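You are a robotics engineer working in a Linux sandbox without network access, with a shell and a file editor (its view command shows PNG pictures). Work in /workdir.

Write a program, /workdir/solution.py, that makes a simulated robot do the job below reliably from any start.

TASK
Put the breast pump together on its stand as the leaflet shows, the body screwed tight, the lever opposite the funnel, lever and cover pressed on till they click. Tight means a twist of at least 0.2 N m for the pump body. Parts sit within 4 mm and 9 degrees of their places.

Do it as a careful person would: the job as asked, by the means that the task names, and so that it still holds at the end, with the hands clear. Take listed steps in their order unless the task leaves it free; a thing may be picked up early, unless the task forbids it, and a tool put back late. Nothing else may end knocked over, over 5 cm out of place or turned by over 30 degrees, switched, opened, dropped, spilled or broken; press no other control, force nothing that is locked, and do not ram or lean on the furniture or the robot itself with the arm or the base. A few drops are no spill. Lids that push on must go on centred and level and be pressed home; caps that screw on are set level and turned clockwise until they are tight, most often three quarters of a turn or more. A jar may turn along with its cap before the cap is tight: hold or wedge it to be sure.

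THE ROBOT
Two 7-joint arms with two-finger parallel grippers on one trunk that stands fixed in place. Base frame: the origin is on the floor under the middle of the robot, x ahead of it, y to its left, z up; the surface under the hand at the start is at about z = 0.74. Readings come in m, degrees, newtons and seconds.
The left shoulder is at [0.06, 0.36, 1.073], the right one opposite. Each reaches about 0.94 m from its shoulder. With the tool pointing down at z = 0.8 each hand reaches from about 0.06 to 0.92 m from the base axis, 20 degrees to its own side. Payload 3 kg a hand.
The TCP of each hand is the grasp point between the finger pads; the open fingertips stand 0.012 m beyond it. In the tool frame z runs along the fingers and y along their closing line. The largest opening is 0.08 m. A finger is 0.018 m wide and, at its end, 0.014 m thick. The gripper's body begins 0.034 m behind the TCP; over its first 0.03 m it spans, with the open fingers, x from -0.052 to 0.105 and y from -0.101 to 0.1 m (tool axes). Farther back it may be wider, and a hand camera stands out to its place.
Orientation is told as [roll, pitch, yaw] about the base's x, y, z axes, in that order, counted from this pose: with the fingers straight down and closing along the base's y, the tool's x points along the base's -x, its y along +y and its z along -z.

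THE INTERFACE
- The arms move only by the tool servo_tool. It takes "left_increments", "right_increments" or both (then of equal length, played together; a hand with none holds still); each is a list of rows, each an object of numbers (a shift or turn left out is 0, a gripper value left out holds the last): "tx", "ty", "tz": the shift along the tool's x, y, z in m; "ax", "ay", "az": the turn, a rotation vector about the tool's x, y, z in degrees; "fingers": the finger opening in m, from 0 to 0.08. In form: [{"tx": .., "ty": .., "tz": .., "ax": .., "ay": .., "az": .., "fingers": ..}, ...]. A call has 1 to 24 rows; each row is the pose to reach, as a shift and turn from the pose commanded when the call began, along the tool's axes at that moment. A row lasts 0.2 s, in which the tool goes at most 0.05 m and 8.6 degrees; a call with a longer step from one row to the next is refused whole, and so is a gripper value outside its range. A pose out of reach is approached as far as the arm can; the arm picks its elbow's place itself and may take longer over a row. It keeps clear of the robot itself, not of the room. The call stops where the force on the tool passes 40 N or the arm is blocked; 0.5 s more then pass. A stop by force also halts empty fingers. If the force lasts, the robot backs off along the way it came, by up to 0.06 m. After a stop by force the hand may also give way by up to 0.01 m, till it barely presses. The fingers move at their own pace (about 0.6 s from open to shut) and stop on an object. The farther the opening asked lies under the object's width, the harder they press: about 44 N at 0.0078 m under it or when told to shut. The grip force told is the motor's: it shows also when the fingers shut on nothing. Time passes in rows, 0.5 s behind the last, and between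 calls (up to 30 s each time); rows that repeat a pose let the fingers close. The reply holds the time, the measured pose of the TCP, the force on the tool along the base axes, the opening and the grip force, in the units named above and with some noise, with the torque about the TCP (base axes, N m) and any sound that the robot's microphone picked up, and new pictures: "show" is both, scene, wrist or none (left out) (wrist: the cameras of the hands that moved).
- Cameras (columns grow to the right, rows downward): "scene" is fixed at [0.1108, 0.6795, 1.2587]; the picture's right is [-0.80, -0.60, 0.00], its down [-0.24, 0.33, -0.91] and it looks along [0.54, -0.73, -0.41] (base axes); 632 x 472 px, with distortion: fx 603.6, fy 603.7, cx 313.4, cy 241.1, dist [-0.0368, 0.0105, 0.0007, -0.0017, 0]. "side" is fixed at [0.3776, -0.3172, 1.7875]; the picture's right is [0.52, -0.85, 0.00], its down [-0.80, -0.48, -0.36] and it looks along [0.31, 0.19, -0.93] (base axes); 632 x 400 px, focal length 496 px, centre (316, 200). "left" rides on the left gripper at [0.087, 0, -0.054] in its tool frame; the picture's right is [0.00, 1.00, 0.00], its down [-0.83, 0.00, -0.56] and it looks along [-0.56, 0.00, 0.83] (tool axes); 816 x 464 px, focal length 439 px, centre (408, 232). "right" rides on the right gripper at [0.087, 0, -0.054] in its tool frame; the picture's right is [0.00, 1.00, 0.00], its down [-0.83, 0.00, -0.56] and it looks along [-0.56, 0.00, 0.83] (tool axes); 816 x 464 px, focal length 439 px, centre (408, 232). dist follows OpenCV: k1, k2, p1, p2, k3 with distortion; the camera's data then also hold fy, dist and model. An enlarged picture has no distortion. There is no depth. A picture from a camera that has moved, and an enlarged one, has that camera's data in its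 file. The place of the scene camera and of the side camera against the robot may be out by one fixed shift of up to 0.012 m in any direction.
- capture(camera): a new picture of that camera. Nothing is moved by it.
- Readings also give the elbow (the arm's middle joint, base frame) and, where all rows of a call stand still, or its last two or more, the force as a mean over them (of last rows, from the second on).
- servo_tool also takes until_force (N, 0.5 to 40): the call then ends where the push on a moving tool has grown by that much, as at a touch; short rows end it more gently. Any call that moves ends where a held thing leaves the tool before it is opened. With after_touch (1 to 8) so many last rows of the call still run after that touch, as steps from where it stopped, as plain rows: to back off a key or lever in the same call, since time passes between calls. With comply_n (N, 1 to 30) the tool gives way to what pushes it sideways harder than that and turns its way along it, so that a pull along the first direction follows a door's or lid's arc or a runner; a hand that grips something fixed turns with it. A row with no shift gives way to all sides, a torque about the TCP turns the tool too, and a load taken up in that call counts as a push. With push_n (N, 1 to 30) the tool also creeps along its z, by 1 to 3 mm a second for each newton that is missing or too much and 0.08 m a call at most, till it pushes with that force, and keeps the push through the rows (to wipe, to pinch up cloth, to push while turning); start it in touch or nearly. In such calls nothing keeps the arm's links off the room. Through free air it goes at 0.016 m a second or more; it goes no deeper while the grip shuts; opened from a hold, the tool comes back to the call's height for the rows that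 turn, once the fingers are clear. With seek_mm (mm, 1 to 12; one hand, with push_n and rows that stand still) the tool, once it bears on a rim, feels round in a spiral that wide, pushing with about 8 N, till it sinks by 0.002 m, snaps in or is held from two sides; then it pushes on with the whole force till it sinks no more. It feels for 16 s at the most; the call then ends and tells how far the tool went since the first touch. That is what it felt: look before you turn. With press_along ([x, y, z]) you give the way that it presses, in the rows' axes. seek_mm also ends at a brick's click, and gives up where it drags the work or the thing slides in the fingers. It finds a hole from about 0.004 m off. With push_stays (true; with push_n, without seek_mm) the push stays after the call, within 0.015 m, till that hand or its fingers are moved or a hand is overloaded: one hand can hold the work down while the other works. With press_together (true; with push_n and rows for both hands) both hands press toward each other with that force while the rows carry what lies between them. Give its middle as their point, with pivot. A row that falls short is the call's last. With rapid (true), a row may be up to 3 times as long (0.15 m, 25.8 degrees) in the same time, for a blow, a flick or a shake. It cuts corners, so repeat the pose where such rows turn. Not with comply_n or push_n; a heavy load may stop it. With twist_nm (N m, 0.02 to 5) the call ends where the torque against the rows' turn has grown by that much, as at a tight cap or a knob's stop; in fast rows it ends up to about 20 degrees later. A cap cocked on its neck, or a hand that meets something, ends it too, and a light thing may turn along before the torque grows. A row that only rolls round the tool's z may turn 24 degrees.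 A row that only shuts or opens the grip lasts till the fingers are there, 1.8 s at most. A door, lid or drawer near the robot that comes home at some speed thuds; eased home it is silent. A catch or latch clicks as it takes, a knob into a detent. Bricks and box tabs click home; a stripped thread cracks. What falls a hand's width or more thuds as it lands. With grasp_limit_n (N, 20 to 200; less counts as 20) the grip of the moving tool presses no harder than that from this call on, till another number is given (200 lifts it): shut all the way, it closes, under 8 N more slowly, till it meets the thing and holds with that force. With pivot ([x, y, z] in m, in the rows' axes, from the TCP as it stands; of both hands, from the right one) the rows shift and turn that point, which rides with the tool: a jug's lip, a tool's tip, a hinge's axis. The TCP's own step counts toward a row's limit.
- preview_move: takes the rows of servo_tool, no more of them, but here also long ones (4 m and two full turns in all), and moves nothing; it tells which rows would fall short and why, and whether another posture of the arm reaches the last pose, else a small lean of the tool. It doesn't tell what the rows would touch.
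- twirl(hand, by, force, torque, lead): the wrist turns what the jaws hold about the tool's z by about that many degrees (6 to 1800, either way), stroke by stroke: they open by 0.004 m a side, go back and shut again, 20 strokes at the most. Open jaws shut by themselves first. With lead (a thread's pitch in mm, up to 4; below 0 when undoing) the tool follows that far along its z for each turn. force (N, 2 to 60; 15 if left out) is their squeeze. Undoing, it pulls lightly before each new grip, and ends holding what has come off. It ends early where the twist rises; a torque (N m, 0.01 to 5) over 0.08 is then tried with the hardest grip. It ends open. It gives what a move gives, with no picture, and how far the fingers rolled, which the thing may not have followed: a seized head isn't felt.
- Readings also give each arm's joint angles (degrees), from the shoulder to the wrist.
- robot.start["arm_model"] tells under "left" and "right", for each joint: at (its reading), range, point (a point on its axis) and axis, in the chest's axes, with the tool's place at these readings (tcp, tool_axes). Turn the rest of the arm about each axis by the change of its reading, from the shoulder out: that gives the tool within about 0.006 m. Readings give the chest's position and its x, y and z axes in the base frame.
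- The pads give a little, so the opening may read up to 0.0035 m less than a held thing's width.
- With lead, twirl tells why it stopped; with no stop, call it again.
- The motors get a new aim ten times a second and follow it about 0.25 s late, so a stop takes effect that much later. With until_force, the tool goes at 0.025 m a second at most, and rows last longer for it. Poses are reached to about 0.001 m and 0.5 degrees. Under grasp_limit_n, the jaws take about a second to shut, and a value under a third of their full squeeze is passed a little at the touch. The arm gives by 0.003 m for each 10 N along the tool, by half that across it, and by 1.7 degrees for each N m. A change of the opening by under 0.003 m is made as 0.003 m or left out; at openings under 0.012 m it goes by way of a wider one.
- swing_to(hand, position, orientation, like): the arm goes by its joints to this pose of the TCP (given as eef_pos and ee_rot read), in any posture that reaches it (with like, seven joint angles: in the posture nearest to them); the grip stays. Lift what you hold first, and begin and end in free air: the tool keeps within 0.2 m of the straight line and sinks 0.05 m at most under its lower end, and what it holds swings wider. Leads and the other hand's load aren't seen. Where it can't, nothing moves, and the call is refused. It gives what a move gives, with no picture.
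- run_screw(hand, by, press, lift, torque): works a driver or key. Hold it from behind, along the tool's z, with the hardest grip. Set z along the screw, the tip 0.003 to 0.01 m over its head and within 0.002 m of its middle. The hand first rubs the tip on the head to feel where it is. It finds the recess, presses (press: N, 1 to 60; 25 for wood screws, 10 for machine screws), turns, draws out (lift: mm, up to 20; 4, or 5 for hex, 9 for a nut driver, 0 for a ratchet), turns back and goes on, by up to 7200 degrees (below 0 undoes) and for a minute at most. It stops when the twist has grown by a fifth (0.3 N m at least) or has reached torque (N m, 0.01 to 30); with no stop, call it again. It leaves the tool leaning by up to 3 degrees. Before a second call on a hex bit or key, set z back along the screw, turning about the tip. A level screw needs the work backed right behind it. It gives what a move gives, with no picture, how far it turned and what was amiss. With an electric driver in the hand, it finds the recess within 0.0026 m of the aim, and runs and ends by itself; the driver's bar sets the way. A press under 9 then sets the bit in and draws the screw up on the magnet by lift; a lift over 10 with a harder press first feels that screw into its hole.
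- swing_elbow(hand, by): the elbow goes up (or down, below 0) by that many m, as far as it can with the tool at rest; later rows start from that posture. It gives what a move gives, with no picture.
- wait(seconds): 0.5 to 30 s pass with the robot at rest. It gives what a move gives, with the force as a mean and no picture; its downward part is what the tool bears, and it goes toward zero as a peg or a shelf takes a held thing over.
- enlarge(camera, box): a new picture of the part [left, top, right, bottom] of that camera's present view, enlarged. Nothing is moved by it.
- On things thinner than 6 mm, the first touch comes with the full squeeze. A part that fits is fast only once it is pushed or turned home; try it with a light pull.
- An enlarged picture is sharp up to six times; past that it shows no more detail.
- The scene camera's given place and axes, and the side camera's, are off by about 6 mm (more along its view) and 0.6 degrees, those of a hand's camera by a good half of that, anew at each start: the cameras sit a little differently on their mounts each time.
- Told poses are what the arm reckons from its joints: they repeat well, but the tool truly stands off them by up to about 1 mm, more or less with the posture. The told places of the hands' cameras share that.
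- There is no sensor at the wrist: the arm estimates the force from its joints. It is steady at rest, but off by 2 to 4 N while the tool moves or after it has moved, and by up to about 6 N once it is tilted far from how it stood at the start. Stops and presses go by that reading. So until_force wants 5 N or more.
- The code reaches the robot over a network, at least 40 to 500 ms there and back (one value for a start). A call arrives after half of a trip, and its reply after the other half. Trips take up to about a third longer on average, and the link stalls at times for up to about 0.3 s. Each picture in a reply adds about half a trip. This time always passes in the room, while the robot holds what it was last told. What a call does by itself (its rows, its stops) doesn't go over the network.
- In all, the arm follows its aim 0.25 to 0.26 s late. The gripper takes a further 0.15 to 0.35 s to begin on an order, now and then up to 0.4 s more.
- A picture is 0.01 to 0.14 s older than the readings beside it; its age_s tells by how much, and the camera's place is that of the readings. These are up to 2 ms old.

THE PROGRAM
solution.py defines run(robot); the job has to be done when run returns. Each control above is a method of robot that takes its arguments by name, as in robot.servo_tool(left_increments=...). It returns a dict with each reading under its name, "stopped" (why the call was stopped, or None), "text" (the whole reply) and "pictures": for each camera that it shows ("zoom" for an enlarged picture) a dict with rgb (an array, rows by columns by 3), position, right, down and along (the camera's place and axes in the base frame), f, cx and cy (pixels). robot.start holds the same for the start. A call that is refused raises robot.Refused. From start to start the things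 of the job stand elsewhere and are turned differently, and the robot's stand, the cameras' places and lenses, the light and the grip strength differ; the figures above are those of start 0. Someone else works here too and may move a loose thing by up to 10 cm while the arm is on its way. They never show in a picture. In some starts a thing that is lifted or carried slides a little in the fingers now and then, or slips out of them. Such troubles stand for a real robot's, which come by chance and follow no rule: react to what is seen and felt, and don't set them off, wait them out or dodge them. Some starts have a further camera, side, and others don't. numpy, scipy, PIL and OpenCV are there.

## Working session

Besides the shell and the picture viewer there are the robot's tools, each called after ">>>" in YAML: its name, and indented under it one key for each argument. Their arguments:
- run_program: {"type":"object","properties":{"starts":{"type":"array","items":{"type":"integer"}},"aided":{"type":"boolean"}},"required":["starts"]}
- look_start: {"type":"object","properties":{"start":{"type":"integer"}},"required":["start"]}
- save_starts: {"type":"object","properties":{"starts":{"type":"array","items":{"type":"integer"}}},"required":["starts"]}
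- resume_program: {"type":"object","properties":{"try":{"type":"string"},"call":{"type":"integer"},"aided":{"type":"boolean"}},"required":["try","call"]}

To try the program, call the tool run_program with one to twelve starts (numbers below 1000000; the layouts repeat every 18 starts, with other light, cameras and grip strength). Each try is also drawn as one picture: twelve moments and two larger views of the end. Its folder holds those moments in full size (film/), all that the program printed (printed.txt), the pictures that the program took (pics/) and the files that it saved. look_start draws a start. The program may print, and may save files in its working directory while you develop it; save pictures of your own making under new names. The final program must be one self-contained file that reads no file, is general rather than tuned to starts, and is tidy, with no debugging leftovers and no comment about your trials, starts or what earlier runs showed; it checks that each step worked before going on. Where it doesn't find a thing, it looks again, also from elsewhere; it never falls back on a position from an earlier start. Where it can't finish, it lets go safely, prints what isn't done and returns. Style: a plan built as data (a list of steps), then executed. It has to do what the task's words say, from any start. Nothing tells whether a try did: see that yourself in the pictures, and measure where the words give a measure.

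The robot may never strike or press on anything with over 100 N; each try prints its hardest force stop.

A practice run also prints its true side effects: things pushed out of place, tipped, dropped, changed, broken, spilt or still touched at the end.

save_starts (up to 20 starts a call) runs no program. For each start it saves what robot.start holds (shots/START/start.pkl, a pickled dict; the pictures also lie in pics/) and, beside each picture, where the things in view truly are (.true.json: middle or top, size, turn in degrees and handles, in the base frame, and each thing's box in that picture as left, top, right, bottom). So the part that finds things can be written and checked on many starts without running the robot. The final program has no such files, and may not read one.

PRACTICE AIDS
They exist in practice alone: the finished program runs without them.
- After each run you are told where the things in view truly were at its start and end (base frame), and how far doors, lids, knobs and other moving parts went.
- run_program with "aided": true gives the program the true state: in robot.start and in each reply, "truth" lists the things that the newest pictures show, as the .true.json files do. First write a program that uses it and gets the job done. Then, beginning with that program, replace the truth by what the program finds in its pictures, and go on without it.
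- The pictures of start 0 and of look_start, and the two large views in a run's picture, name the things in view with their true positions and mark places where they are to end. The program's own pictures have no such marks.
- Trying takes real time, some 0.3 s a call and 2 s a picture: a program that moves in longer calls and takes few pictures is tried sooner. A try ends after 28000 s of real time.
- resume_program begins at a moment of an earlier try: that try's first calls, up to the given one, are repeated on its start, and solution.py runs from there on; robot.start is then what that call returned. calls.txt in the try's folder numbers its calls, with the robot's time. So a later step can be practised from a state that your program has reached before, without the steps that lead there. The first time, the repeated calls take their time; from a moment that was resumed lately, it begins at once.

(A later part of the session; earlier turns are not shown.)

View /workdir/tmp/a.png

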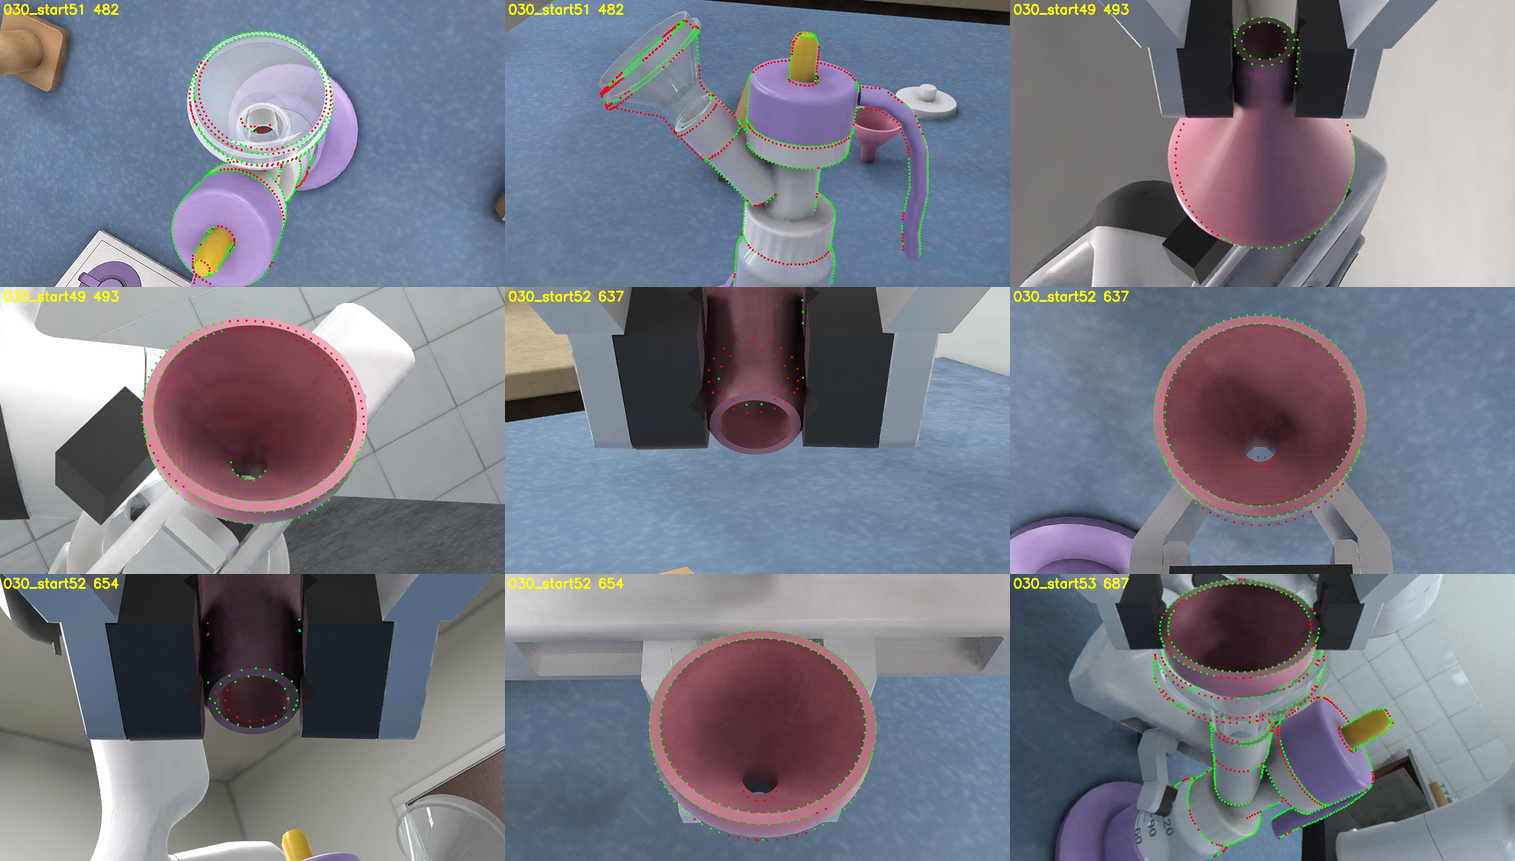

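```bash
cd /workdir && wc -l src/*.py && cat src/i_job.py
```

```text
   327 src/a_geometry.py
    58 src/b_shapes.py
   185 src/c_fit.py
   177 src/d_find.py
   224 src/e_arm.py
   183 src/f_hand.py
   249 src/g_scene.py
   210 src/h_fetch.py
   459 src/i_job.py
    50 src/z_plan.py
  2122 total
# ------------------------------------------------------------------ putting the parts together

def above(height):
    return frame(height * MM * Z)


@dataclass
class Seat:
    """Where a part belongs on another, in mm.

    The part travels `depth` once the two overlap, and is let go `short` of its place. Fingertips that are
    `span` apart can press on its face at the height `top`.
    """
    onto: str
    place: np.ndarray
    depth: float
    top: float
    span: float = 0
    short: float = 0
    thread: float = 0
    clicks: bool = False
    keyed: bool = False
    slanted: bool = False


SEATS = {
    "bottle": Seat("stand", above(12), 34, 94, span=20),
    "valve": Seat("bottle", above(82), 12, 24),
    "body": Seat("bottle", above(81), 25, 80, span=26, short=6, thread=7),
    "diaphragm": Seat("body", above(64), 16, 24, span=26),
    "stem": Seat("diaphragm", above(4.3), 20, 45.7),
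    "lever": Seat("body", above(70), 43, 22.8, span=20, clicks=True, keyed=True),
    "funnel": Seat("body", PORT @ above(-18), 18, 59, span=40, slanted=True),
    "cushion": Seat("funnel", above(14), 45, 44, span=36, short=7, slanted=True),
    "cover": Seat("funnel", above(53), 6, 24, clicks=True, slanted=True),
}
SAG = frame(np.array([1.3, 0, 19.1]) * MM) @ turn(Y, 5.5) @ above(-18)  # the funnel's play in the port
FLANKS = np.array([-95, 95])
PITCH = 3
SIDE_RUN_UP = 0.135
LIGHT_PUSH, FIRM_PUSH, TIGHT = 6, 32, 0.6


def crowding(hand, postures, worker_joints):
    """The cost of the postures' nearness to the other arm."""
    return 6 * np.exp(-hand.arm.gaps(postures, hand.other.cloud(worker_joints)) / 0.012)


class Assembly(Handling):
    def __init__(self, robot):
        self.fitter = None
        super().__init__(robot)

    def set_out(self, name):
        """Sets the stand where both hands can work on it."""
        if name not in self.things:
            raise Setback(f"the {name} isn't found")
        part = self.things[name]
        goal = self.free_spot(part)
        log("spot", goal[:3, 3], part.centre)
        if norm((goal - part.pose)[:3, 3]) > 5 * MM or part.pose[2, 2] < 0.99:
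            hand, tool, joints = self.fetch(name, goal @ SPINS, self.hands)
            self.lay_down(hand, tool, joints)
            self.inspect(hand, part)
        if part.pose[2, 2] < 0.99:
            raise Setback(f"the {name} isn't upright")
        part.pose = frame(np.r_[part.centre[:2], TABLE])
        self.pump.append(name)

    # -------------------------------------------------------------- measuring at the pump

    def column(self, but=None):
        """What stands upright in the stand, from the top down and put back at its known height; or else the stand."""
        for thing in self.built(1)[::-1]:
            thing.pose = frame((TABLE + SEATS["bottle"].place[2, 3] - self.things["bottle"].pose[2, 3]) * Z) @ thing.pose
        names = [name for name in self.pump[:0:-1] if name != but and not SEATS[name].slanted]
        return [self.things[name] for name in names or ["stand"]]

    def hanging(self, but=None):
        """The funnel with what is on it. It has play of its own."""
        return [self.things[name] for name in self.pump[1:] if name != but and SEATS[name].slanted]

    def goal(self, name, out=0):
        return self.things[SEATS[name].onto].pose @ SEATS[name].place @ above(out)

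    def home(self, name):
        """Where a part comes to rest once it is let go."""
        return self.goal(name) @ (SAG if name == "funnel" else above(SEATS[name].thread * (name not in self.pump)))

    def offset(self, name, place):
        """How far a part is above a place and beside it, in mm, and by how many degrees it is askew."""
        pose = inv(place) @ self.things[name].pose
        askew = norm(difference(np.eye(4), pose)[1]) if SEATS[name].keyed else angle(pose[:3, 2], Z)
        return np.array([pose[2, 3] / MM, norm(pose[:2, 3]) / MM, askew])

    def within(self, name, out, beside, askew):
        return (np.abs(self.offset(name, self.home(name))) < (out, beside, askew)).all()

    def assume_home(self, name):
        part, home = self.things[name], self.home(name)
        part.pose = frame(home[:3, 3], (turn_onto(part.pose[:3, 2], home[:3, 2]) @ part.pose)[:3, :3])

    def locate_pump(self, views, but=None):
        """Fits the column to the views, and then what hangs on it. Returns these groups with their slack."""
        column, hanging, others = self.column(but), self.hanging(but), self.things.values()
        foot = column[-1].pose
        spins = [turn(Z, spin, foot[:3, 3]) @ upright(foot) @ inv(foot) for spin in (OUTWARD if len(column) > 2 else [0])]
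        found = refit(column, IN_STAND, views, others, nudges(4 * MM) + spins[:5], 0.66, hanging)
        if found < 0.42:
            found = refit(column, IN_STAND, views, others, nudges(10 * MM) + spins[5:], 0.55, hanging)
        _S["found"] = [found]  # dev
        if hanging:
            found = min(found, refit(hanging, ON_SEAT, views, others, nudges(3 * MM) + [above(3), above(-3)], 0.6))
            _S["found"] += [found, self.offset("funnel", self.home("funnel"))]  # dev
        if found < 0.33:
            log("lost", found, shot(views, column + hanging, self))
            raise Setback("the pump isn't where it was")
        return [(column, IN_STAND)] + [(hanging, ON_SEAT)] * bool(hanging)

    def glance(self, hand):
        """Finds the pump again from above, after the body has been turned."""
        if self.offset("body", self.goal("body"))[0] < 0:
            self.assume_home("body")
        column = self.column()
        views = self.close_views([hand], np.vstack([thing.points for thing in column]))
        was = column[0].pose  # dev
        self.locate_pump(views)
        log("glance", _S.get("found"), (column[0].pose - was)[:3, 3] * 1000, difference(was, column[0].pose)[1], self.offset("body", self.goal("body")), shot(views, column, self))

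    def measure(self, hands, focus):
        """Fits the first hand's load and the pump to close views from the hands."""
        part, points = hands[0].load, np.vstack([thing.points for thing in self.column() + self.hanging()])
        shown = [part.points, points[norm(points - focus) < 0.07], self.column()[0].points]
        views = self.close_views(hands, np.vstack(shown))
        top, hold = self.column()[0], hands[0].hold  # dev
        was = top.pose  # dev
        self.check_load(hands[0], views)
        groups = [([part], LOOSE)] + self.locate_pump(views)
        fit(groups, views, self.things.values(), 2 * MM, rounds=2)
        log("measure", _S["found"], "pump", (top.pose - was)[:3, 3] * 1000, difference(was, top.pose)[1], angle(self.column()[-1].pose[:3, 2], Z), "hold", (inv(hands[0].tool) @ part.pose - hold)[:3, 3] * 1000, shot(views, [part] + self.column() + self.hanging(), self))
        hands[0].take_on(part)

    def review(self, name, hands):
        """Measures how a part sits on the pump."""
        part = self.things[name]
        self.assume_home(name)
        shown = [part, self.things[SEATS[name].onto], self.column(name)[0]]
        views = self.close_views(hands, np.vstack([thing.points for thing in shown]))
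        groups = self.locate_pump(views, but=name)
        self.assume_home(name)
        astray = nudges(2.5 * MM) + [above(out) for out in (4, -4, 9)]
        astray += [turn(Z, spin) for spin in ([] if part.shape.round else OUTWARD[1:])]
        astray += [above(tilt / 2) @ turn(axis, tilt, part.shape.centre) for tilt in (14, 28) for axis in (X, Y, -X, -Y)]
        found = refit([part], ON_SEAT, views, self.things.values(), part.pose @ np.array(astray) @ inv(part.pose), 0.7)
        fit([([part], ON_SEAT)] + groups, views, self.things.values(), 2 * MM, rounds=2)
        pale = part.shape.colour != "white" and share_of(["table", "white"], part, views[0], colour_labels(views[0])) > 0.85
        log("review", name, found, _S["found"], self.offset(name, self.home(name)), share_of(["table", "white"], part, views[0], colour_labels(views[0])), shot(views, [part] + self.column() + self.hanging(), self))
        tru(self, name, SEATS[name].onto)  # dev
        if found < 0.3 or pale:
            raise self.lost(part, "isn't on the pump")

    # -------------------------------------------------------------- fitting a part

    def insert(self, name):
        """Puts a part in its place. One that isn't seen on the table may have fallen into it."""
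        self.things.setdefault(name, Thing(SHAPES[name], self.home(name)))
        seat, hands = SEATS[name], [self.fitter] if SEATS[name].slanted else self.hands
        if self.holder() or not self.within(name, 14, 5, 15):
            hand = self.put_in(name, hands)
        else:
            hand, tool, joints = self.pressing(name, hands)
            self.travel(hand, backed(tool, HOVER), joints, 0.08)
        for presses in range(3):
            self.review(name, self.onlookers(hand, self.things[name].points, hand.joints[None]))
            if seat.clicks:
                home = self.within(name, 4, 4, 9) if self.clicks else presses == 2 and self.within(name, 1.2, 2.5, 7)
            elif presses == 2:
                home = self.within(name, 3.3, 4, 7.5)
            else:
                home = self.within(name, 3 if seat.thread else 2.3, 2.8, 5.5)
            if home:
                self.pump.append(name)
                self.clicks = 0
                return
            if presses == 2 or not self.within(name, 14, 5, 15):
                raise Setback(f"the {name} doesn't sit right")
            self.press(name, hand, FIRM_PUSH if seat.clicks else LIGHT_PUSH + 2)

    def onlookers(self, hand, points, postures):
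        hand.busy = True
        return [hand] + [hand.other] * self.watch(hand.other, points, postures)

    def put_in(self, name, hands):
        """Fetches a part, lines it up with its seat, puts it in and lets go. Returns the hand that did it."""
        part, seat = self.things[name], SEATS[name]
        try:
            hand, tool, joints = self.fetch(name, self.goal(name, seat.short) @ SPINS[:1 if seat.keyed else None], hands)
        except Unreachable:
            if self.within(name, 25, 15, 45):
                del self.things[name]
            elif self.fitter and norm(part.centre - self.things["stand"].centre) < 0.16:
                self.make_room(part)
            raise
        axis = self.goal(name)[:3, 2]
        line = np.array([frame((out - seat.short) * MM * axis) @ tool for out in (seat.depth + 18, 0, seat.depth + 50)])
        postures = hand.arm.solve(line, joints)[0]
        self.travel(hand, line[2], postures[2])
        if seat.slanted:
            self.back_up(hand, postures)
        hands = [hand] if seat.slanted else self.onlookers(hand, carry(self.goal(name, seat.depth / 2), part.shape.points), postures)
        hand.move(line[0])
        self.line_up(name, hands)

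        def remaining():
            return self.offset(name, self.goal(name, seat.short))[0] * MM

        axis, unloaded, self.clicks = self.goal(name)[:3, 2], hand.force, 0
        hand.slide(frame(-remaining() * axis) @ hand.aim, 4 * MM, until_force=15)
        if not self.clicks:
            force, beyond = (FIRM_PUSH, 8 * MM) if seat.clicks else (LIGHT_PUSH, 3 * MM)
            self.push(hand, -axis, force, unloaded, remaining() + beyond)
        log("pushed", self.clicks, self.offset(name, self.goal(name, seat.short)))
        if not self.clicks:
            hand.slide(hand.tool, 3 * MM)
            self.measure(hands, part.centre)
            log("seen", self.offset(name, self.goal(name, seat.short)))
            if remaining() > 6 * MM:
                hand.slide(frame((seat.depth + 10) * MM * axis) @ hand.aim, 5 * MM)
                raise Setback(f"the {name} caught on its way in")
        hand.let_go()
        if seat.slanted:
            self.unbrace(hand.other)
        return hand

    def line_up(self, name, hands):
        """Brings the held part before its seat, till the pictures show it in line."""
        part, hand, out = self.things[name], hands[0], SEATS[name].depth + 7
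        for lap in range(5):
            self.measure(hands, self.goal(name, out)[:3, 3])
            goal = self.goal(name, out)
            if not SEATS[name].keyed:
                goal = frame(goal[:3, 3], (turn_onto(part.pose[:3, 2], goal[:3, 2]) @ part.pose)[:3, :3])
            log("line up", difference(part.pose, goal)[0] * 1000, difference(part.pose, goal)[1])
            settled = lap and close_to(part.pose, goal, 1.5, 2)
            if not close_to(part.pose, goal, 30, 15):
                break
            hand.move(goal @ inv(part.pose) @ hand.aim, 6 * MM)
            if settled:
                return
        raise Setback(f"the {name} can't be lined up")

    def pressing(self, name, hands):
        """The hand, pose and posture before it that best put the fingertips just over a part."""
        seat, part = SEATS[name], self.things[name]
        proud = carry(inv(self.home(name)), part.points)[:, 2].max() / MM
        tools = self.home(name) @ SPINS @ grip_pose(max(proud, seat.top) + 4, 0, 0, 12)
        choices = []
        for hand in hands:
            joints, costs = self.appraise(hand, tools, seat.span * MM, np.zeros(len(tools)), self.cloud(part), 0)
            choices += zip(costs + np.abs(joints - hand.joints).max(1) / 100, itertools.repeat(hand), tools, joints)
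        cost, *best = cheapest(choices)
        if not np.isfinite(cost):
            raise Setback(f"the {name} can't be reached")
        return best

    def press(self, name, hand, force):
        """Presses a part home with the fingertips."""
        seat, (hand, tool, joints) = SEATS[name], self.pressing(name, [hand])
        self.travel(hand, backed(tool, 0.04), joints, seat.span * MM)
        if seat.slanted:
            self.back_up(hand, hand.arm.solve(tool[None], joints)[0])
        unloaded = hand.force
        hand.slide(tool, 5 * MM, until_force=15)
        self.push(hand, tool[:3, 2], force, unloaded, 0.022)
        hand.draw_back(HOVER)
        if seat.slanted:
            self.unbrace(hand.other)

    # -------------------------------------------------------------- holding the bottle and turning the body

    def side_holds(self, hand, bearings, cloud):
        """Poses that hold the bottle from the side, pointing along the bearings; their postures and costs."""
        waist = frame(spot(self.things["bottle"].pose, 60 * MM * Z))
        tools = np.array([waist @ grip_pose(0, around, -63, 8) for around in bearings])
        joints, costs = self.appraise(hand, tools, 0.07, np.zeros(len(tools)), cloud, 5 * MM, SIDE_RUN_UP)
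        return tools, hand.arm.solve(tools, joints)[0], costs

    def brace(self, hand, bearings, worker_joints):
        bearings, asides = np.array([(around + aside, aside) for around in bearings for aside in range(-18, 19, 6)]).T
        tools, joints, costs = self.side_holds(hand, bearings, self.cloud(*self.built()))
        costs += (asides / 15) ** 2 + crowding(hand, joints, worker_joints)
        cost, tool, joints = cheapest(zip(costs, tools, joints))
        log("brace", hand.name, bearings[np.argmin(costs)], asides[np.argmin(costs)], cost, hand.arm.gaps(joints[None], hand.other.cloud(worker_joints)) * 1000)
        if not np.isfinite(cost):
            raise Setback("there is no room to hold the bottle")
        hand.other.busy = True
        self.travel(hand, *hand.arm.behind(tool, joints, SIDE_RUN_UP), 0.07)
        self.close_on(hand, tool, 0.053, SHAPES["bottle"])
        hand.busy = True

    def back_up(self, hand, postures):
        """Has the other hand hold the bottle, with a finger behind it, while this one works on the port."""
        self.brace(hand.other, self.port_bearing() + FLANKS, postures)

    def unbrace(self, hand):
        hand.let_go(SIDE_RUN_UP, 0.071)

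    def make_room(self, part):
        """Slides the pump away from a part that lies under it."""
        self.travel(self.fitter, self.rest(self.fitter))
        self.back_up(self.fitter, self.fitter.joints)
        holder, cloud = self.fitter.other, self.cloud(*self.built())
        points, obstacles = np.vstack([thing.points for thing in self.built()]), cKDTree(cloud)
        shifts = np.array([frame(0.06 * spin[:3, 0]) for spin in SPINS[::2]])
        costs = [-100 * norm((carry(shift, points) - part.centre)[:, :2]).min()
                 if obstacles.query(carry(shift, points))[0].min() > 6 * MM else np.inf for shift in shifts]
        costs = self.appraise(holder, shifts @ holder.aim, 0.07, costs, cloud, 5 * MM, SIDE_RUN_UP)[1]
        cost, shift = cheapest(zip(costs, shifts))
        log("shift", cost, shift[:3, 3])
        if np.isfinite(cost):
            holder.move(shift @ holder.aim, 5 * MM)
            for thing in self.built():
                thing.pose = shift @ thing.pose
        self.unbrace(holder)

    def grip_ring(self, hand, way, arounds=(0, 180)):
        """Takes the body from above, so that the wrist has the most room to turn that way: 1 is clockwise."""
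        body = self.things["body"]
        if hand.load:
            hand.let_go(0.05)
        grasps = np.array([grip_pose(66, around, 0, 3.5) for around in arounds])
        joints, costs = hand.arm.solve(body.pose @ grasps)
        k = np.argmax(np.where(np.isfinite(costs), hand.arm.roll_room(joints, way), -1))
        self.travel(hand, backed(body.pose @ grasps[k], 0.05), joints[k], 0.064)
        self.glance(hand)
        self.close_on(hand, upright(body.pose @ above(66)) @ above(-66) @ grasps[k], 0.05, body.shape)
        hand.take_on(body)

    def stroke(self, hand, degrees, press=False, step=12, **options):
        """Rolls the hand clockwise; with press, it leans on the thread and follows it down."""
        rolls = np.linspace(0, degrees, int(abs(degrees) / step) + 2)
        sinks = (2 + rolls * PITCH / 360) * press
        return hand.servo([above(-sink) @ hand.aim @ turn(Z, roll) for roll, sink in zip(rolls, sinks)], **options)

    def turn_body(self, hand, degrees, press=False):
        way = np.sign(degrees)
        while degrees * way > 3:
            if not hand.load or hand.arm.roll_room(hand.joints, way) < min(abs(degrees), 100):
                self.grip_ring(hand, way)
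            part = way * np.clip(hand.arm.roll_room(hand.joints, way), 3, abs(degrees))
            self.stroke(hand, part, press)
            log("stroke", part, hand.force, hand.torque, hand.joints)
            degrees -= part

    def port_bearing(self):
        return bearing(self.things["body"].pose[:3, 0])

    def screw(self, name):
        """Runs the body down its thread, then holds the bottle and tightens it."""
        body, choices = self.things[name], []
        for holder in self.hands:
            holding, costs = self.side_holds(holder, AROUND, self.cloud(*self.built()))[1:]
            starts = np.array([frame(body.pose[:3, 3]) @ grip_pose(66, around + 225, 0, 3.5) for around in AROUND])
            joints, awkward = holder.other.arm.solve(starts)
            costs += awkward + np.maximum(70 - holder.other.arm.roll_room(joints, 1), 0) / 10
            choices += [(costs[k] + crowding(holder, holding[[k]], joints[k])[0], holder, around)
                        for k, around in enumerate(AROUND)]
        cost, holder, around = cheapest(choices)
        hand, least = holder.other, max(self.offset(name, self.goal(name))[0] - 0.5, 0) * 360 / PITCH
        log("screw", cost, holder.name, around, least)
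        self.travel(holder, self.rest(holder))
        self.turn_body(hand, least + (self.port_bearing() - least - around - 45) % 360, press=True)
        self.grip_ring(hand, 1, [180])
        self.brace(holder, [around], hand.joints)
        self.tighten(hand, holder)
        self.unbrace(holder)
        hand.let_go(0.05)
        self.review(name, self.onlookers(hand, body.points, hand.joints[None]))
        if not self.within(name, 2, 2, 4):
            raise Setback(f"the {name} hasn't gone down its thread")

    def tighten(self, hand, holder):
        """Turns till the twist has stopped three strokes in a row. To go back, the bottle is let turn along."""
        start, stops = hand.aim, 0
        for _ in range(40):
            room = min(90 - difference(start, hand.aim)[1][2], hand.arm.roll_room(hand.joints, 1))
            if room < 15:
                holder.open(0.062)
                hand.slide(start)
                holder.grip(0.053, SHAPES["bottle"])
                continue
            stops = stops + 1 if self.stroke(hand, room, step=3, twist_nm=TIGHT) else 0
            log("tighten", stops, difference(start, hand.tool)[1], hand.torque, holder.torque)
            if stops == 3:
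                return
        raise Setback("the body doesn't get tight")

    def face(self, name):
        """Turns the pump in its stand so that one hand can work on the port while the other holds the bottle."""
        body, choices = self.things[name], []
        cloud = self.cloud(*(thing for part, thing in self.things.items() if part not in (*FIXTURES, "cushion", "cover")))
        for hand in self.hands:
            holding, costs = self.side_holds(hand.other, AROUND, cloud)[1:]
            far = sum(not np.isfinite(self.taking(hand, part, grasps_of(part).seating)[1].min())
                      for part, seat in SEATS.items() if seat.slanted and part in self.things)
            for k, side in itertools.product(np.flatnonzero(np.isfinite(costs)), FLANKS):
                port = frame(body.pose[:3, 3]) @ turn(Z, AROUND[k] + side) @ PORT
                tools = np.array([port @ grip_pose(50, around, 0, 0) for around in AROUND[::3]])
                joints, awkward = hand.arm.solve(tools)
                drawn, more = hand.arm.solve(backed(tools, 0.1), joints)
                cost = costs[k] + np.sort(awkward + more)[1] / 2 + 3 * far
                cost += crowding(hand.other, holding[[k]], np.vstack([joints, drawn]))[0]
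                choices.append((cost, hand, AROUND[k] + side))
                _S.setdefault("face", []).append((cost, hand.name, wrap(AROUND[k] + side), side, costs[k], np.sort(awkward + more)[1] / 2, far))  # dev
        cost, self.fitter, around = cheapest(choices)
        log("face", cost, self.fitter.name, around, self.port_bearing())
        hand = min(self.hands, key=lambda hand: norm(hand.tool[:3, 3] - body.centre))
        self.travel(hand.other, self.rest(hand.other))
        self.turn_body(hand, wrap(self.port_bearing() - around))
        if hand.load:
            hand.let_go()
            self.glance(hand)

    def straighten(self, name):
        """Presses on the pump from above if the work on the port has left it leaning in its stand."""
        if angle(self.things["bottle"].pose[:3, 2], Z) > 1.8:
            hand = self.pressing("lever", self.hands)[0]
            self.press("lever", hand, LIGHT_PUSH + 6)
            self.review(name, self.onlookers(hand, self.things[name].points, hand.joints[None]))

    # -------------------------------------------------------------- after a setback, and at the end

    def step_back(self):
        """Lets go of the pump and draws both hands back. A part that is carried stays in its hand."""
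        for hand in sorted(self.hands, key=lambda hand: hand.load is not None):
            hand.slide(hand.tool, 5 * MM)
            if hand.girth and (hand.load is None or hand.load in self.built()):
                hand.let_go(0.12, 0.07)
            else:
                hand.draw_back(0.06)

    def get_ready(self, setbacks):
        """After a setback, finds everything anew; but a part that is still in the hand first gets another try."""
        for hand in self.hands:
            hand.busy = False
        if setbacks:
            self.step_back()
        if not self.things or (setbacks and not (self.holder() and setbacks % 2)):
            if self.holder():
                self.put_aside(self.holder())
            self.survey()

    def clear_away(self):
        if self.holder():
            self.put_aside(self.holder())
        for hand in self.hands:
            self.travel(hand, self.rest(hand))
```

```bash
cd /workdir && cat src/g_scene.py src/z_plan.py
```

```text
# ------------------------------------------------------------------ the bench: what is where, and ways through it

REST = (0.40, 0.44, 1.13)
# Places to look from, for the left hand: x, y, pitch and yaw. The right hand mirrors them.
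LOOKOUTS = [(0.38, 0.2, 8, 0), (0.6, 0.2, 10, 70), (0.72, 0.3, 0, 5), (0.68, 0.5, 5, -30), (0.52, 0.52, 8, -90),
            (0.6, 0.24, 12, -125)]
MORE_LOOKOUTS = [(0.4, 0.25, 10, -75), (0.3, 0.18, 20, -15), (0.33, 0.42, 10, 20), (0.42, 0.4, 5, 95),
                 (0.72, 0.42, 0, 45), (0.72, 0.5, 0, -75)]
OUTWARD = sorted(range(-168, 181, 12), key=abs)
# What is sought, how, and the least merit of a match. What is still missing at the end may have fallen over.
SEARCHES = [(["leaflet"], resting_poses, 1.05), (["block", "post", "stand"], resting_poses, 1.05),
            (list(SHAPES), resting_poses, 1.3), (list(SHAPES), tumbled_poses, 1.0)]


class Bench:
    def __init__(self, robot):
        self.robot, self.clicks = robot, 0
        self.things, self.pump, self.table_top = {}, [], None
        self.hands = left, right = [Hand(self.call, name, robot.start) for name in ("left", "right")]
        left.other, right.other = right, left

    def call(self, control, **arguments):
        try:
            reply = getattr(self.robot, control)(**arguments)
        except self.robot.Refused as refusal:
            raise Refusal(f"{control} was refused: {refusal}") from refusal
        if "out of reach" in reply["text"] and not reply["stopped"]:
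            reply["stopped"] = "out of reach"
        for hand in self.hands if "left_eef_pos" in reply else ():
            hand.read(reply)
            if reply["stopped"]:
                hand.aim = hand.tool
        self.clicks += any(sound in reply["text"].partition("heard")[2] for sound in ("snap", "click"))
        if "left the tool" in (reply["stopped"] or ""):
            self.call("wait", seconds=1)
        for hand in self.hands:
            if hand.load and hand.width < 0.25 * hand.girth:
                raise self.lost(hand.load, "has slipped out of the fingers")
        return reply

    def lost(self, part, how):
        """Forgets where a part is, and returns the setback."""
        name = next(name for name, thing in self.things.items() if thing is part)
        if name not in self.pump:
            del self.things[name]
        for hand in self.hands:
            if hand.load is part:
                hand.forget()
        return Setback(f"the {name} {how}")

    def cloud(self, *without):
        """Points on all that stands on the table."""
        skipped = list(without) + [hand.load for hand in self.hands]
        return np.vstack([np.zeros((1, 3))] + [thing.points for thing in self.things.values() if thing not in skipped])

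    def built(self, first=0):
        return [self.things[name] for name in self.pump[first:]]

    # -------------------------------------------------------------- moving

    def clearances(self, hand, path, obstacles):
        """For each posture, the room round the arm, its gripper and its load."""
        hull = hand.hull()
        points = np.concatenate([hand.arm.spheres(path), carry(hand.arm.tools(path), hull)], axis=1)
        room = np.minimum(obstacles.query(points, distance_upper_bound=0.13)[0], points[..., 2] - TABLE)
        return np.minimum((room - np.r_[Arm.RADII, np.zeros(len(hull))]).min(1), 0.06)

    def waypoints(self, hand, ends):
        """The two postures, some near each of them, and the hand's rest."""
        arm, tools = hand.arm, hand.arm.tools(ends)
        shifted = [arm.solve(poses, ends)[0] for distance in (0.06, 0.13, 0.2, 0.28)
                   for poses in (frame(distance * Z) @ tools, backed(tools, distance))]
        bent = [np.clip(ends + sign * 15 * np.eye(7)[k], arm.low, arm.high) for k in (0, 1, 3, 4, 5) for sign in (-1, 1)]
        return np.vstack([ends, *shifted, *bent, arm.solve(self.rest(hand)[None])[0]])

    def way(self, hand, joints):
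        """The corners of a short and clear path to a posture, or None. A leg is checked once it looks best."""
        obstacles = cKDTree(np.vstack([thinned(self.cloud(), 8 * MM), hand.other.cloud()]))
        stops = self.waypoints(hand, np.array([hand.joints, joints]))
        at_ends = self.clearances(hand, stops[:2], obstacles).min()
        needed = min(0.035, at_ends - 0.2 * abs(at_ends) - 3 * MM)
        costs, checked = 20 + norm(stops - stops[:, None]), set()
        while True:
            route, following = [0], dijkstra(costs, indices=1, return_predecessors=True)[1]
            while following[route[-1]] >= 0:
                route.append(following[route[-1]])
            legs = {tuple(sorted(leg)) for leg in zip(route, route[1:])} - checked
            if not legs:
                return stops[route[1:]] if route[1:] else None
            checked |= legs
            for a, b in legs:
                room = self.clearances(hand, between(stops[a], stops[b], 3), obstacles)
                costs[[a, b], [b, a]] += 300 * np.maximum(0.045 - room, 0).sum() if room.min() >= needed else np.inf

    def travel(self, hand, goal, joints=None, opening=None):
        """Takes a hand to a pose, clear of everything. The other hand makes way if it has to and may."""
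        (joints,), (awkward,) = hand.arm.solve(goal[None], joints)
        if not np.isfinite(awkward):
            raise Setback(f"a place is out of the {hand.name} arm's reach")
        crowded = self.clearances(hand, joints[None], cKDTree(hand.other.cloud()))[0] < 0.055
        path = self.way(hand, joints)
        if (crowded or path is None) and not hand.other.busy:
            was_busy, hand.busy = hand.busy, True
            self.travel(hand.other, self.rest(hand.other))
            hand.busy, path = was_busy, self.way(hand, joints)
        if path is None:
            raise Setback(f"no clear way for the {hand.name} arm")
        for stop in path:
            hand.go(stop)
        hand.move(goal, opening=opening)

    def rest(self, hand):
        return tool_pose(np.multiply(REST, (1, hand.side, 1)))

    def appraise(self, hand, tools, openings, costs, cloud, least=2.5 * MM, run_up=0.045):
        """Adds to each pose's cost what it takes to come at it along the tool's z. Also gives the postures before."""
        joints, costs = np.zeros((len(tools), 7)), np.array(costs, float)
        openings, obstacles = np.broadcast_to(openings, len(tools)), cKDTree(cloud)
        apart = norm(cloud - tools[:, :3, 3].mean(0))
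        near = np.vstack([cloud[apart < 0.08], thinned(cloud[(apart >= 0.08) & (apart < 0.235 + run_up)], 7 * MM)])

        def charge(live, room, floor, scale):
            costs[live] += np.where(room > floor, np.exp((floor - np.maximum(room, floor)) / scale), np.inf)

        live = np.isfinite(costs)
        for room, floor, scale in zip(table_room(tools[live], openings[live]), (2 * MM, 7 * MM), (2 * MM, 8 * MM)):
            charge(live, room, floor, scale)
        live = np.isfinite(costs)
        there, awkward = hand.arm.solve(tools[live])
        joints[live], before = hand.arm.solve(backed(tools[live], HOVER), there)
        costs[live] += (awkward + before) / 2
        spheres = hand.arm.spheres(there)
        room = np.min([obstacles.query(spheres, distance_upper_bound=0.12)[0], spheres[..., 2] - TABLE,
                       norm(spheres - hand.other.arm.points[0]) - Arm.RADII[0] - 0.04], axis=0)
        charge(live, (room - Arm.RADII).min(1), 5 * MM, 0.01)
        for back in np.arange(0, run_up, 0.022):
            live = np.isfinite(costs)
            tips, palm = finger_room(backed(tools[live], back), openings[live], near)
            charge(live, tips, least, 2 * max(least, 0) + MM)
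            charge(live, palm, least + 3 * MM, 8 * MM)
        return joints, costs

    # -------------------------------------------------------------- looking

    def tour(self, lookouts):
        views = []
        for x, y, pitch, yaw in lookouts:
            for hand in self.hands:
                lookout = tool_pose((x, y * hand.side, 1.15), (0, pitch, yaw * hand.side))
                if np.isfinite(hand.arm.solve(lookout[None])[1][0]):
                    self.travel(hand, lookout, opening=0.08)
                    views.append(hand.look())
        return views

    def survey(self):
        """Finds everything anew. The first survey also settles how the cameras sit on the hands."""
        first, views = not self.things, self.tour(LOOKOUTS)
        anchors = [(pad, hand.zoom(pad.points)) for hand in self.hands
                   for pad in fingers(hand.tool, hand.width, PAD)] if first else []
        if not self.recognise(views, anchors):
            self.recognise(views + self.tour(MORE_LOOKOUTS), anchors)

    def recognise(self, views, anchors):
        cameras, before = [hand.camera for hand in self.hands] if anchors else [], self.things
        if anchors:
            fit([], [view for _, view in anchors], reach=10 * MM, cameras=cameras, anchors=anchors, rounds=4)
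            for view in views:
                view.play = slack(2, 2, 0.3, 0.3)
        overview, found = Overview(views), {}
        unmoved = {name: thing for name, thing in before.items()
                   if not any(vanished(thing, view, labels) for view, labels in zip(views, overview.labels))}
        for names, guesses, least in SEARCHES:
            missing = [name for name in names if name not in found]
            found |= find(missing, guesses, least, overview, list(found.values()))
            if self.pump and names[-1] == "stand":
                self.follow_stand(found.get("stand"), views)
                self.count_losses(overview)
                found |= {name: before[name] for name in self.pump}
            if anchors and missing and len(found) > 2:
                for view in views:
                    view.play = POSTURE
                fit([([thing], resting_slack(thing)) for thing in found.values()], views, reach=8 * MM, spacing=2,
                    cameras=cameras, anchors=anchors)
        self.things = unmoved | found
        self.table_top = ndimage.distance_transform_edt(overview.top) * CELL
        log("survey", {n: (t.centre * 1000).round().tolist() + [round(angle(t.pose[:3, 2], Z))] for n, t in found.items()}, [difference(np.eye(4), h.camera.mount) for h in self.hands])
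        return len(self.things) == len(SHAPES)

    def follow_stand(self, seen, views):
        """Finds what is built again, where the stand has been seen."""
        stand, *column = self.built()
        moved = seen and norm((seen.centre - stand.centre)[:2]) > 4 * MM
        stand.pose = frame(np.r_[(seen or stand).centre[:2], TABLE])
        if column:
            foot = column[0].pose
            shift = frame((stand.centre - foot[:3, 3]) * (1, 1, 0)) @ upright(foot) @ inv(foot)
            spins = [turn(Z, spin, stand.centre) @ shift for spin in OUTWARD[:None if moved else 3]]
            refit(column, IN_STAND, views, [stand], spins if "body" in self.pump else spins[:1], enough=1)

    def count_losses(self, overview):
        """Strikes off what is no longer on the pump."""
        for k, thing in enumerate(self.built()):
            if sum(vanished(thing, view, labels) for view, labels in zip(overview.views, overview.labels)) > 1:
                del self.pump[k:]

    def close_views(self, hands, points):
        return [hand.zoom(points, 10 * MM, POSTURE if k else FIXED) for k, hand in enumerate(hands)]

    def inspect(self, hand, part):
        """Takes a close look at a part and at what is round it. Tells whether it lies as expected."""
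        view, expected = hand.look(), part.pose
        labels = colour_labels(view)
        for thing in self.things.values():
            if thing is not part and vanished(thing, view, labels):
                log("changed", shot([view], list(self.things.values()), self))
                raise self.lost(thing, "has been moved")
        view, foot = hand.zoom(part.points), frame(np.r_[part.centre[:2], TABLE])
        other_rests = [foot @ turn(Z, spin) @ rest @ inv(part.pose) for rest in part.shape.rests
                       for spin in ([0] if part.shape.round and abs(rest[2, 2]) > 0.999 else AROUND[::2])]
        found = refit([part], resting_slack(part), [view], self.things.values(), nudges(4 * MM))
        if found < 0.5:
            found = refit([part], LYING, [view], self.things.values(), nudges(10 * MM) + other_rests)
        log("inspect", found, part.centre * 1000, shot([view], [part], self))
        if found < 0.38:
            raise self.lost(part, "isn't where it was")
        return close_to(expected, part.pose, 8, 15)

    def watch(self, hand, points, worker_joints):
        """Brings a free hand's camera to where it sees some points past the other arm. Tells if it could."""
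        target, worker = points.mean(0), hand.other
        tools = np.array([frame(target) @ turn(Z, around) @ turn(Y, 90 + slope) @ turn(Z, 90) @ frame(-distance * Z)
                          @ inv(hand.eye) for around in AROUND for slope in (15, 25, 35) for distance in (0.3, 0.37)])
        joints, costs = hand.arm.solve(tools)
        live = np.flatnonzero(np.isfinite(costs))
        room = self.clearances(hand, joints[live], cKDTree(np.vstack([self.cloud(), worker.cloud(worker_joints)])))
        costs[live[room < 0.05]] = np.inf
        working = worker.arm.tools(worker_joints[:1])[0]
        for k in np.flatnonzero(np.isfinite(costs)):
            eye = (tools[k] @ hand.eye)[:3, 3]
            hidden = np.any([thing.hides(points[::25], eye) for thing in gripper(working, worker.width)], axis=0)
            costs[k] += 5 * hidden.mean() + 2 * (unit(eye - target) @ unit((working @ worker.eye)[:3, 3] - target)) ** 2
            costs[k] += np.abs(joints[k] - hand.joints).max() / 200
        best = np.argmin(costs)
        log("watch", hand.name, costs[best], tools[best][:3, 3], tool_angles(tools[best]))
        if np.isfinite(costs[best]) and not close_to(hand.tool, tools[best], 25, 4):
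            self.travel(hand, tools[best], joints[best], 0.08)
        return bool(np.isfinite(costs[best]))


PLAN = [
    (Assembly.set_out, "stand"),
    (Assembly.insert, "bottle"),
    (Assembly.insert, "valve"),
    (Assembly.insert, "body"),
    (Assembly.screw, "body"),
    (Assembly.face, "body"),
    (Assembly.insert, "diaphragm"),
    (Assembly.insert, "stem"),
    (Assembly.insert, "lever"),
    (Assembly.insert, "funnel"),
    (Assembly.insert, "cushion"),
    (Assembly.insert, "cover"),
    (Assembly.straighten, "cover"),
]
ATTEMPTS = 8


def carry_out(job, plan):
    """Works through the plan, going back to any part that has come off again. Returns the steps left undone."""
    done, setbacks, attempts = 0, 0, [0] * len(plan)
    done = _S["done"]  # dev
    while done < len(plan) and attempts[done] < ATTEMPTS:
        attempts[done] += 1
        try:
            job.get_ready(setbacks)
            done = next((k for k in range(done) if plan[k][1] not in job.pump), done)
            action, name = plan[done]
            _S["done"] = done  # dev
            log("STEP", action.__name__, name, setbacks)
            action(job, name)
            done, setbacks = done + 1, 0
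        except Setback as setback:
            log("SETBACK", setback)
            print(f"Setback: {setback}")
            setbacks += 1
    return plan[done:]


def run(robot):
    job = Assembly(robot)
    undone = carry_out(job, PLAN)
    with suppress(Setback):
        if undone:
            job.step_back()
        job.clear_away()
    if undone:
        print("Not done:", ", ".join(f"{action.__name__} {name}" for action, name in undone))
    else:
        print("The pump is put together.")
```

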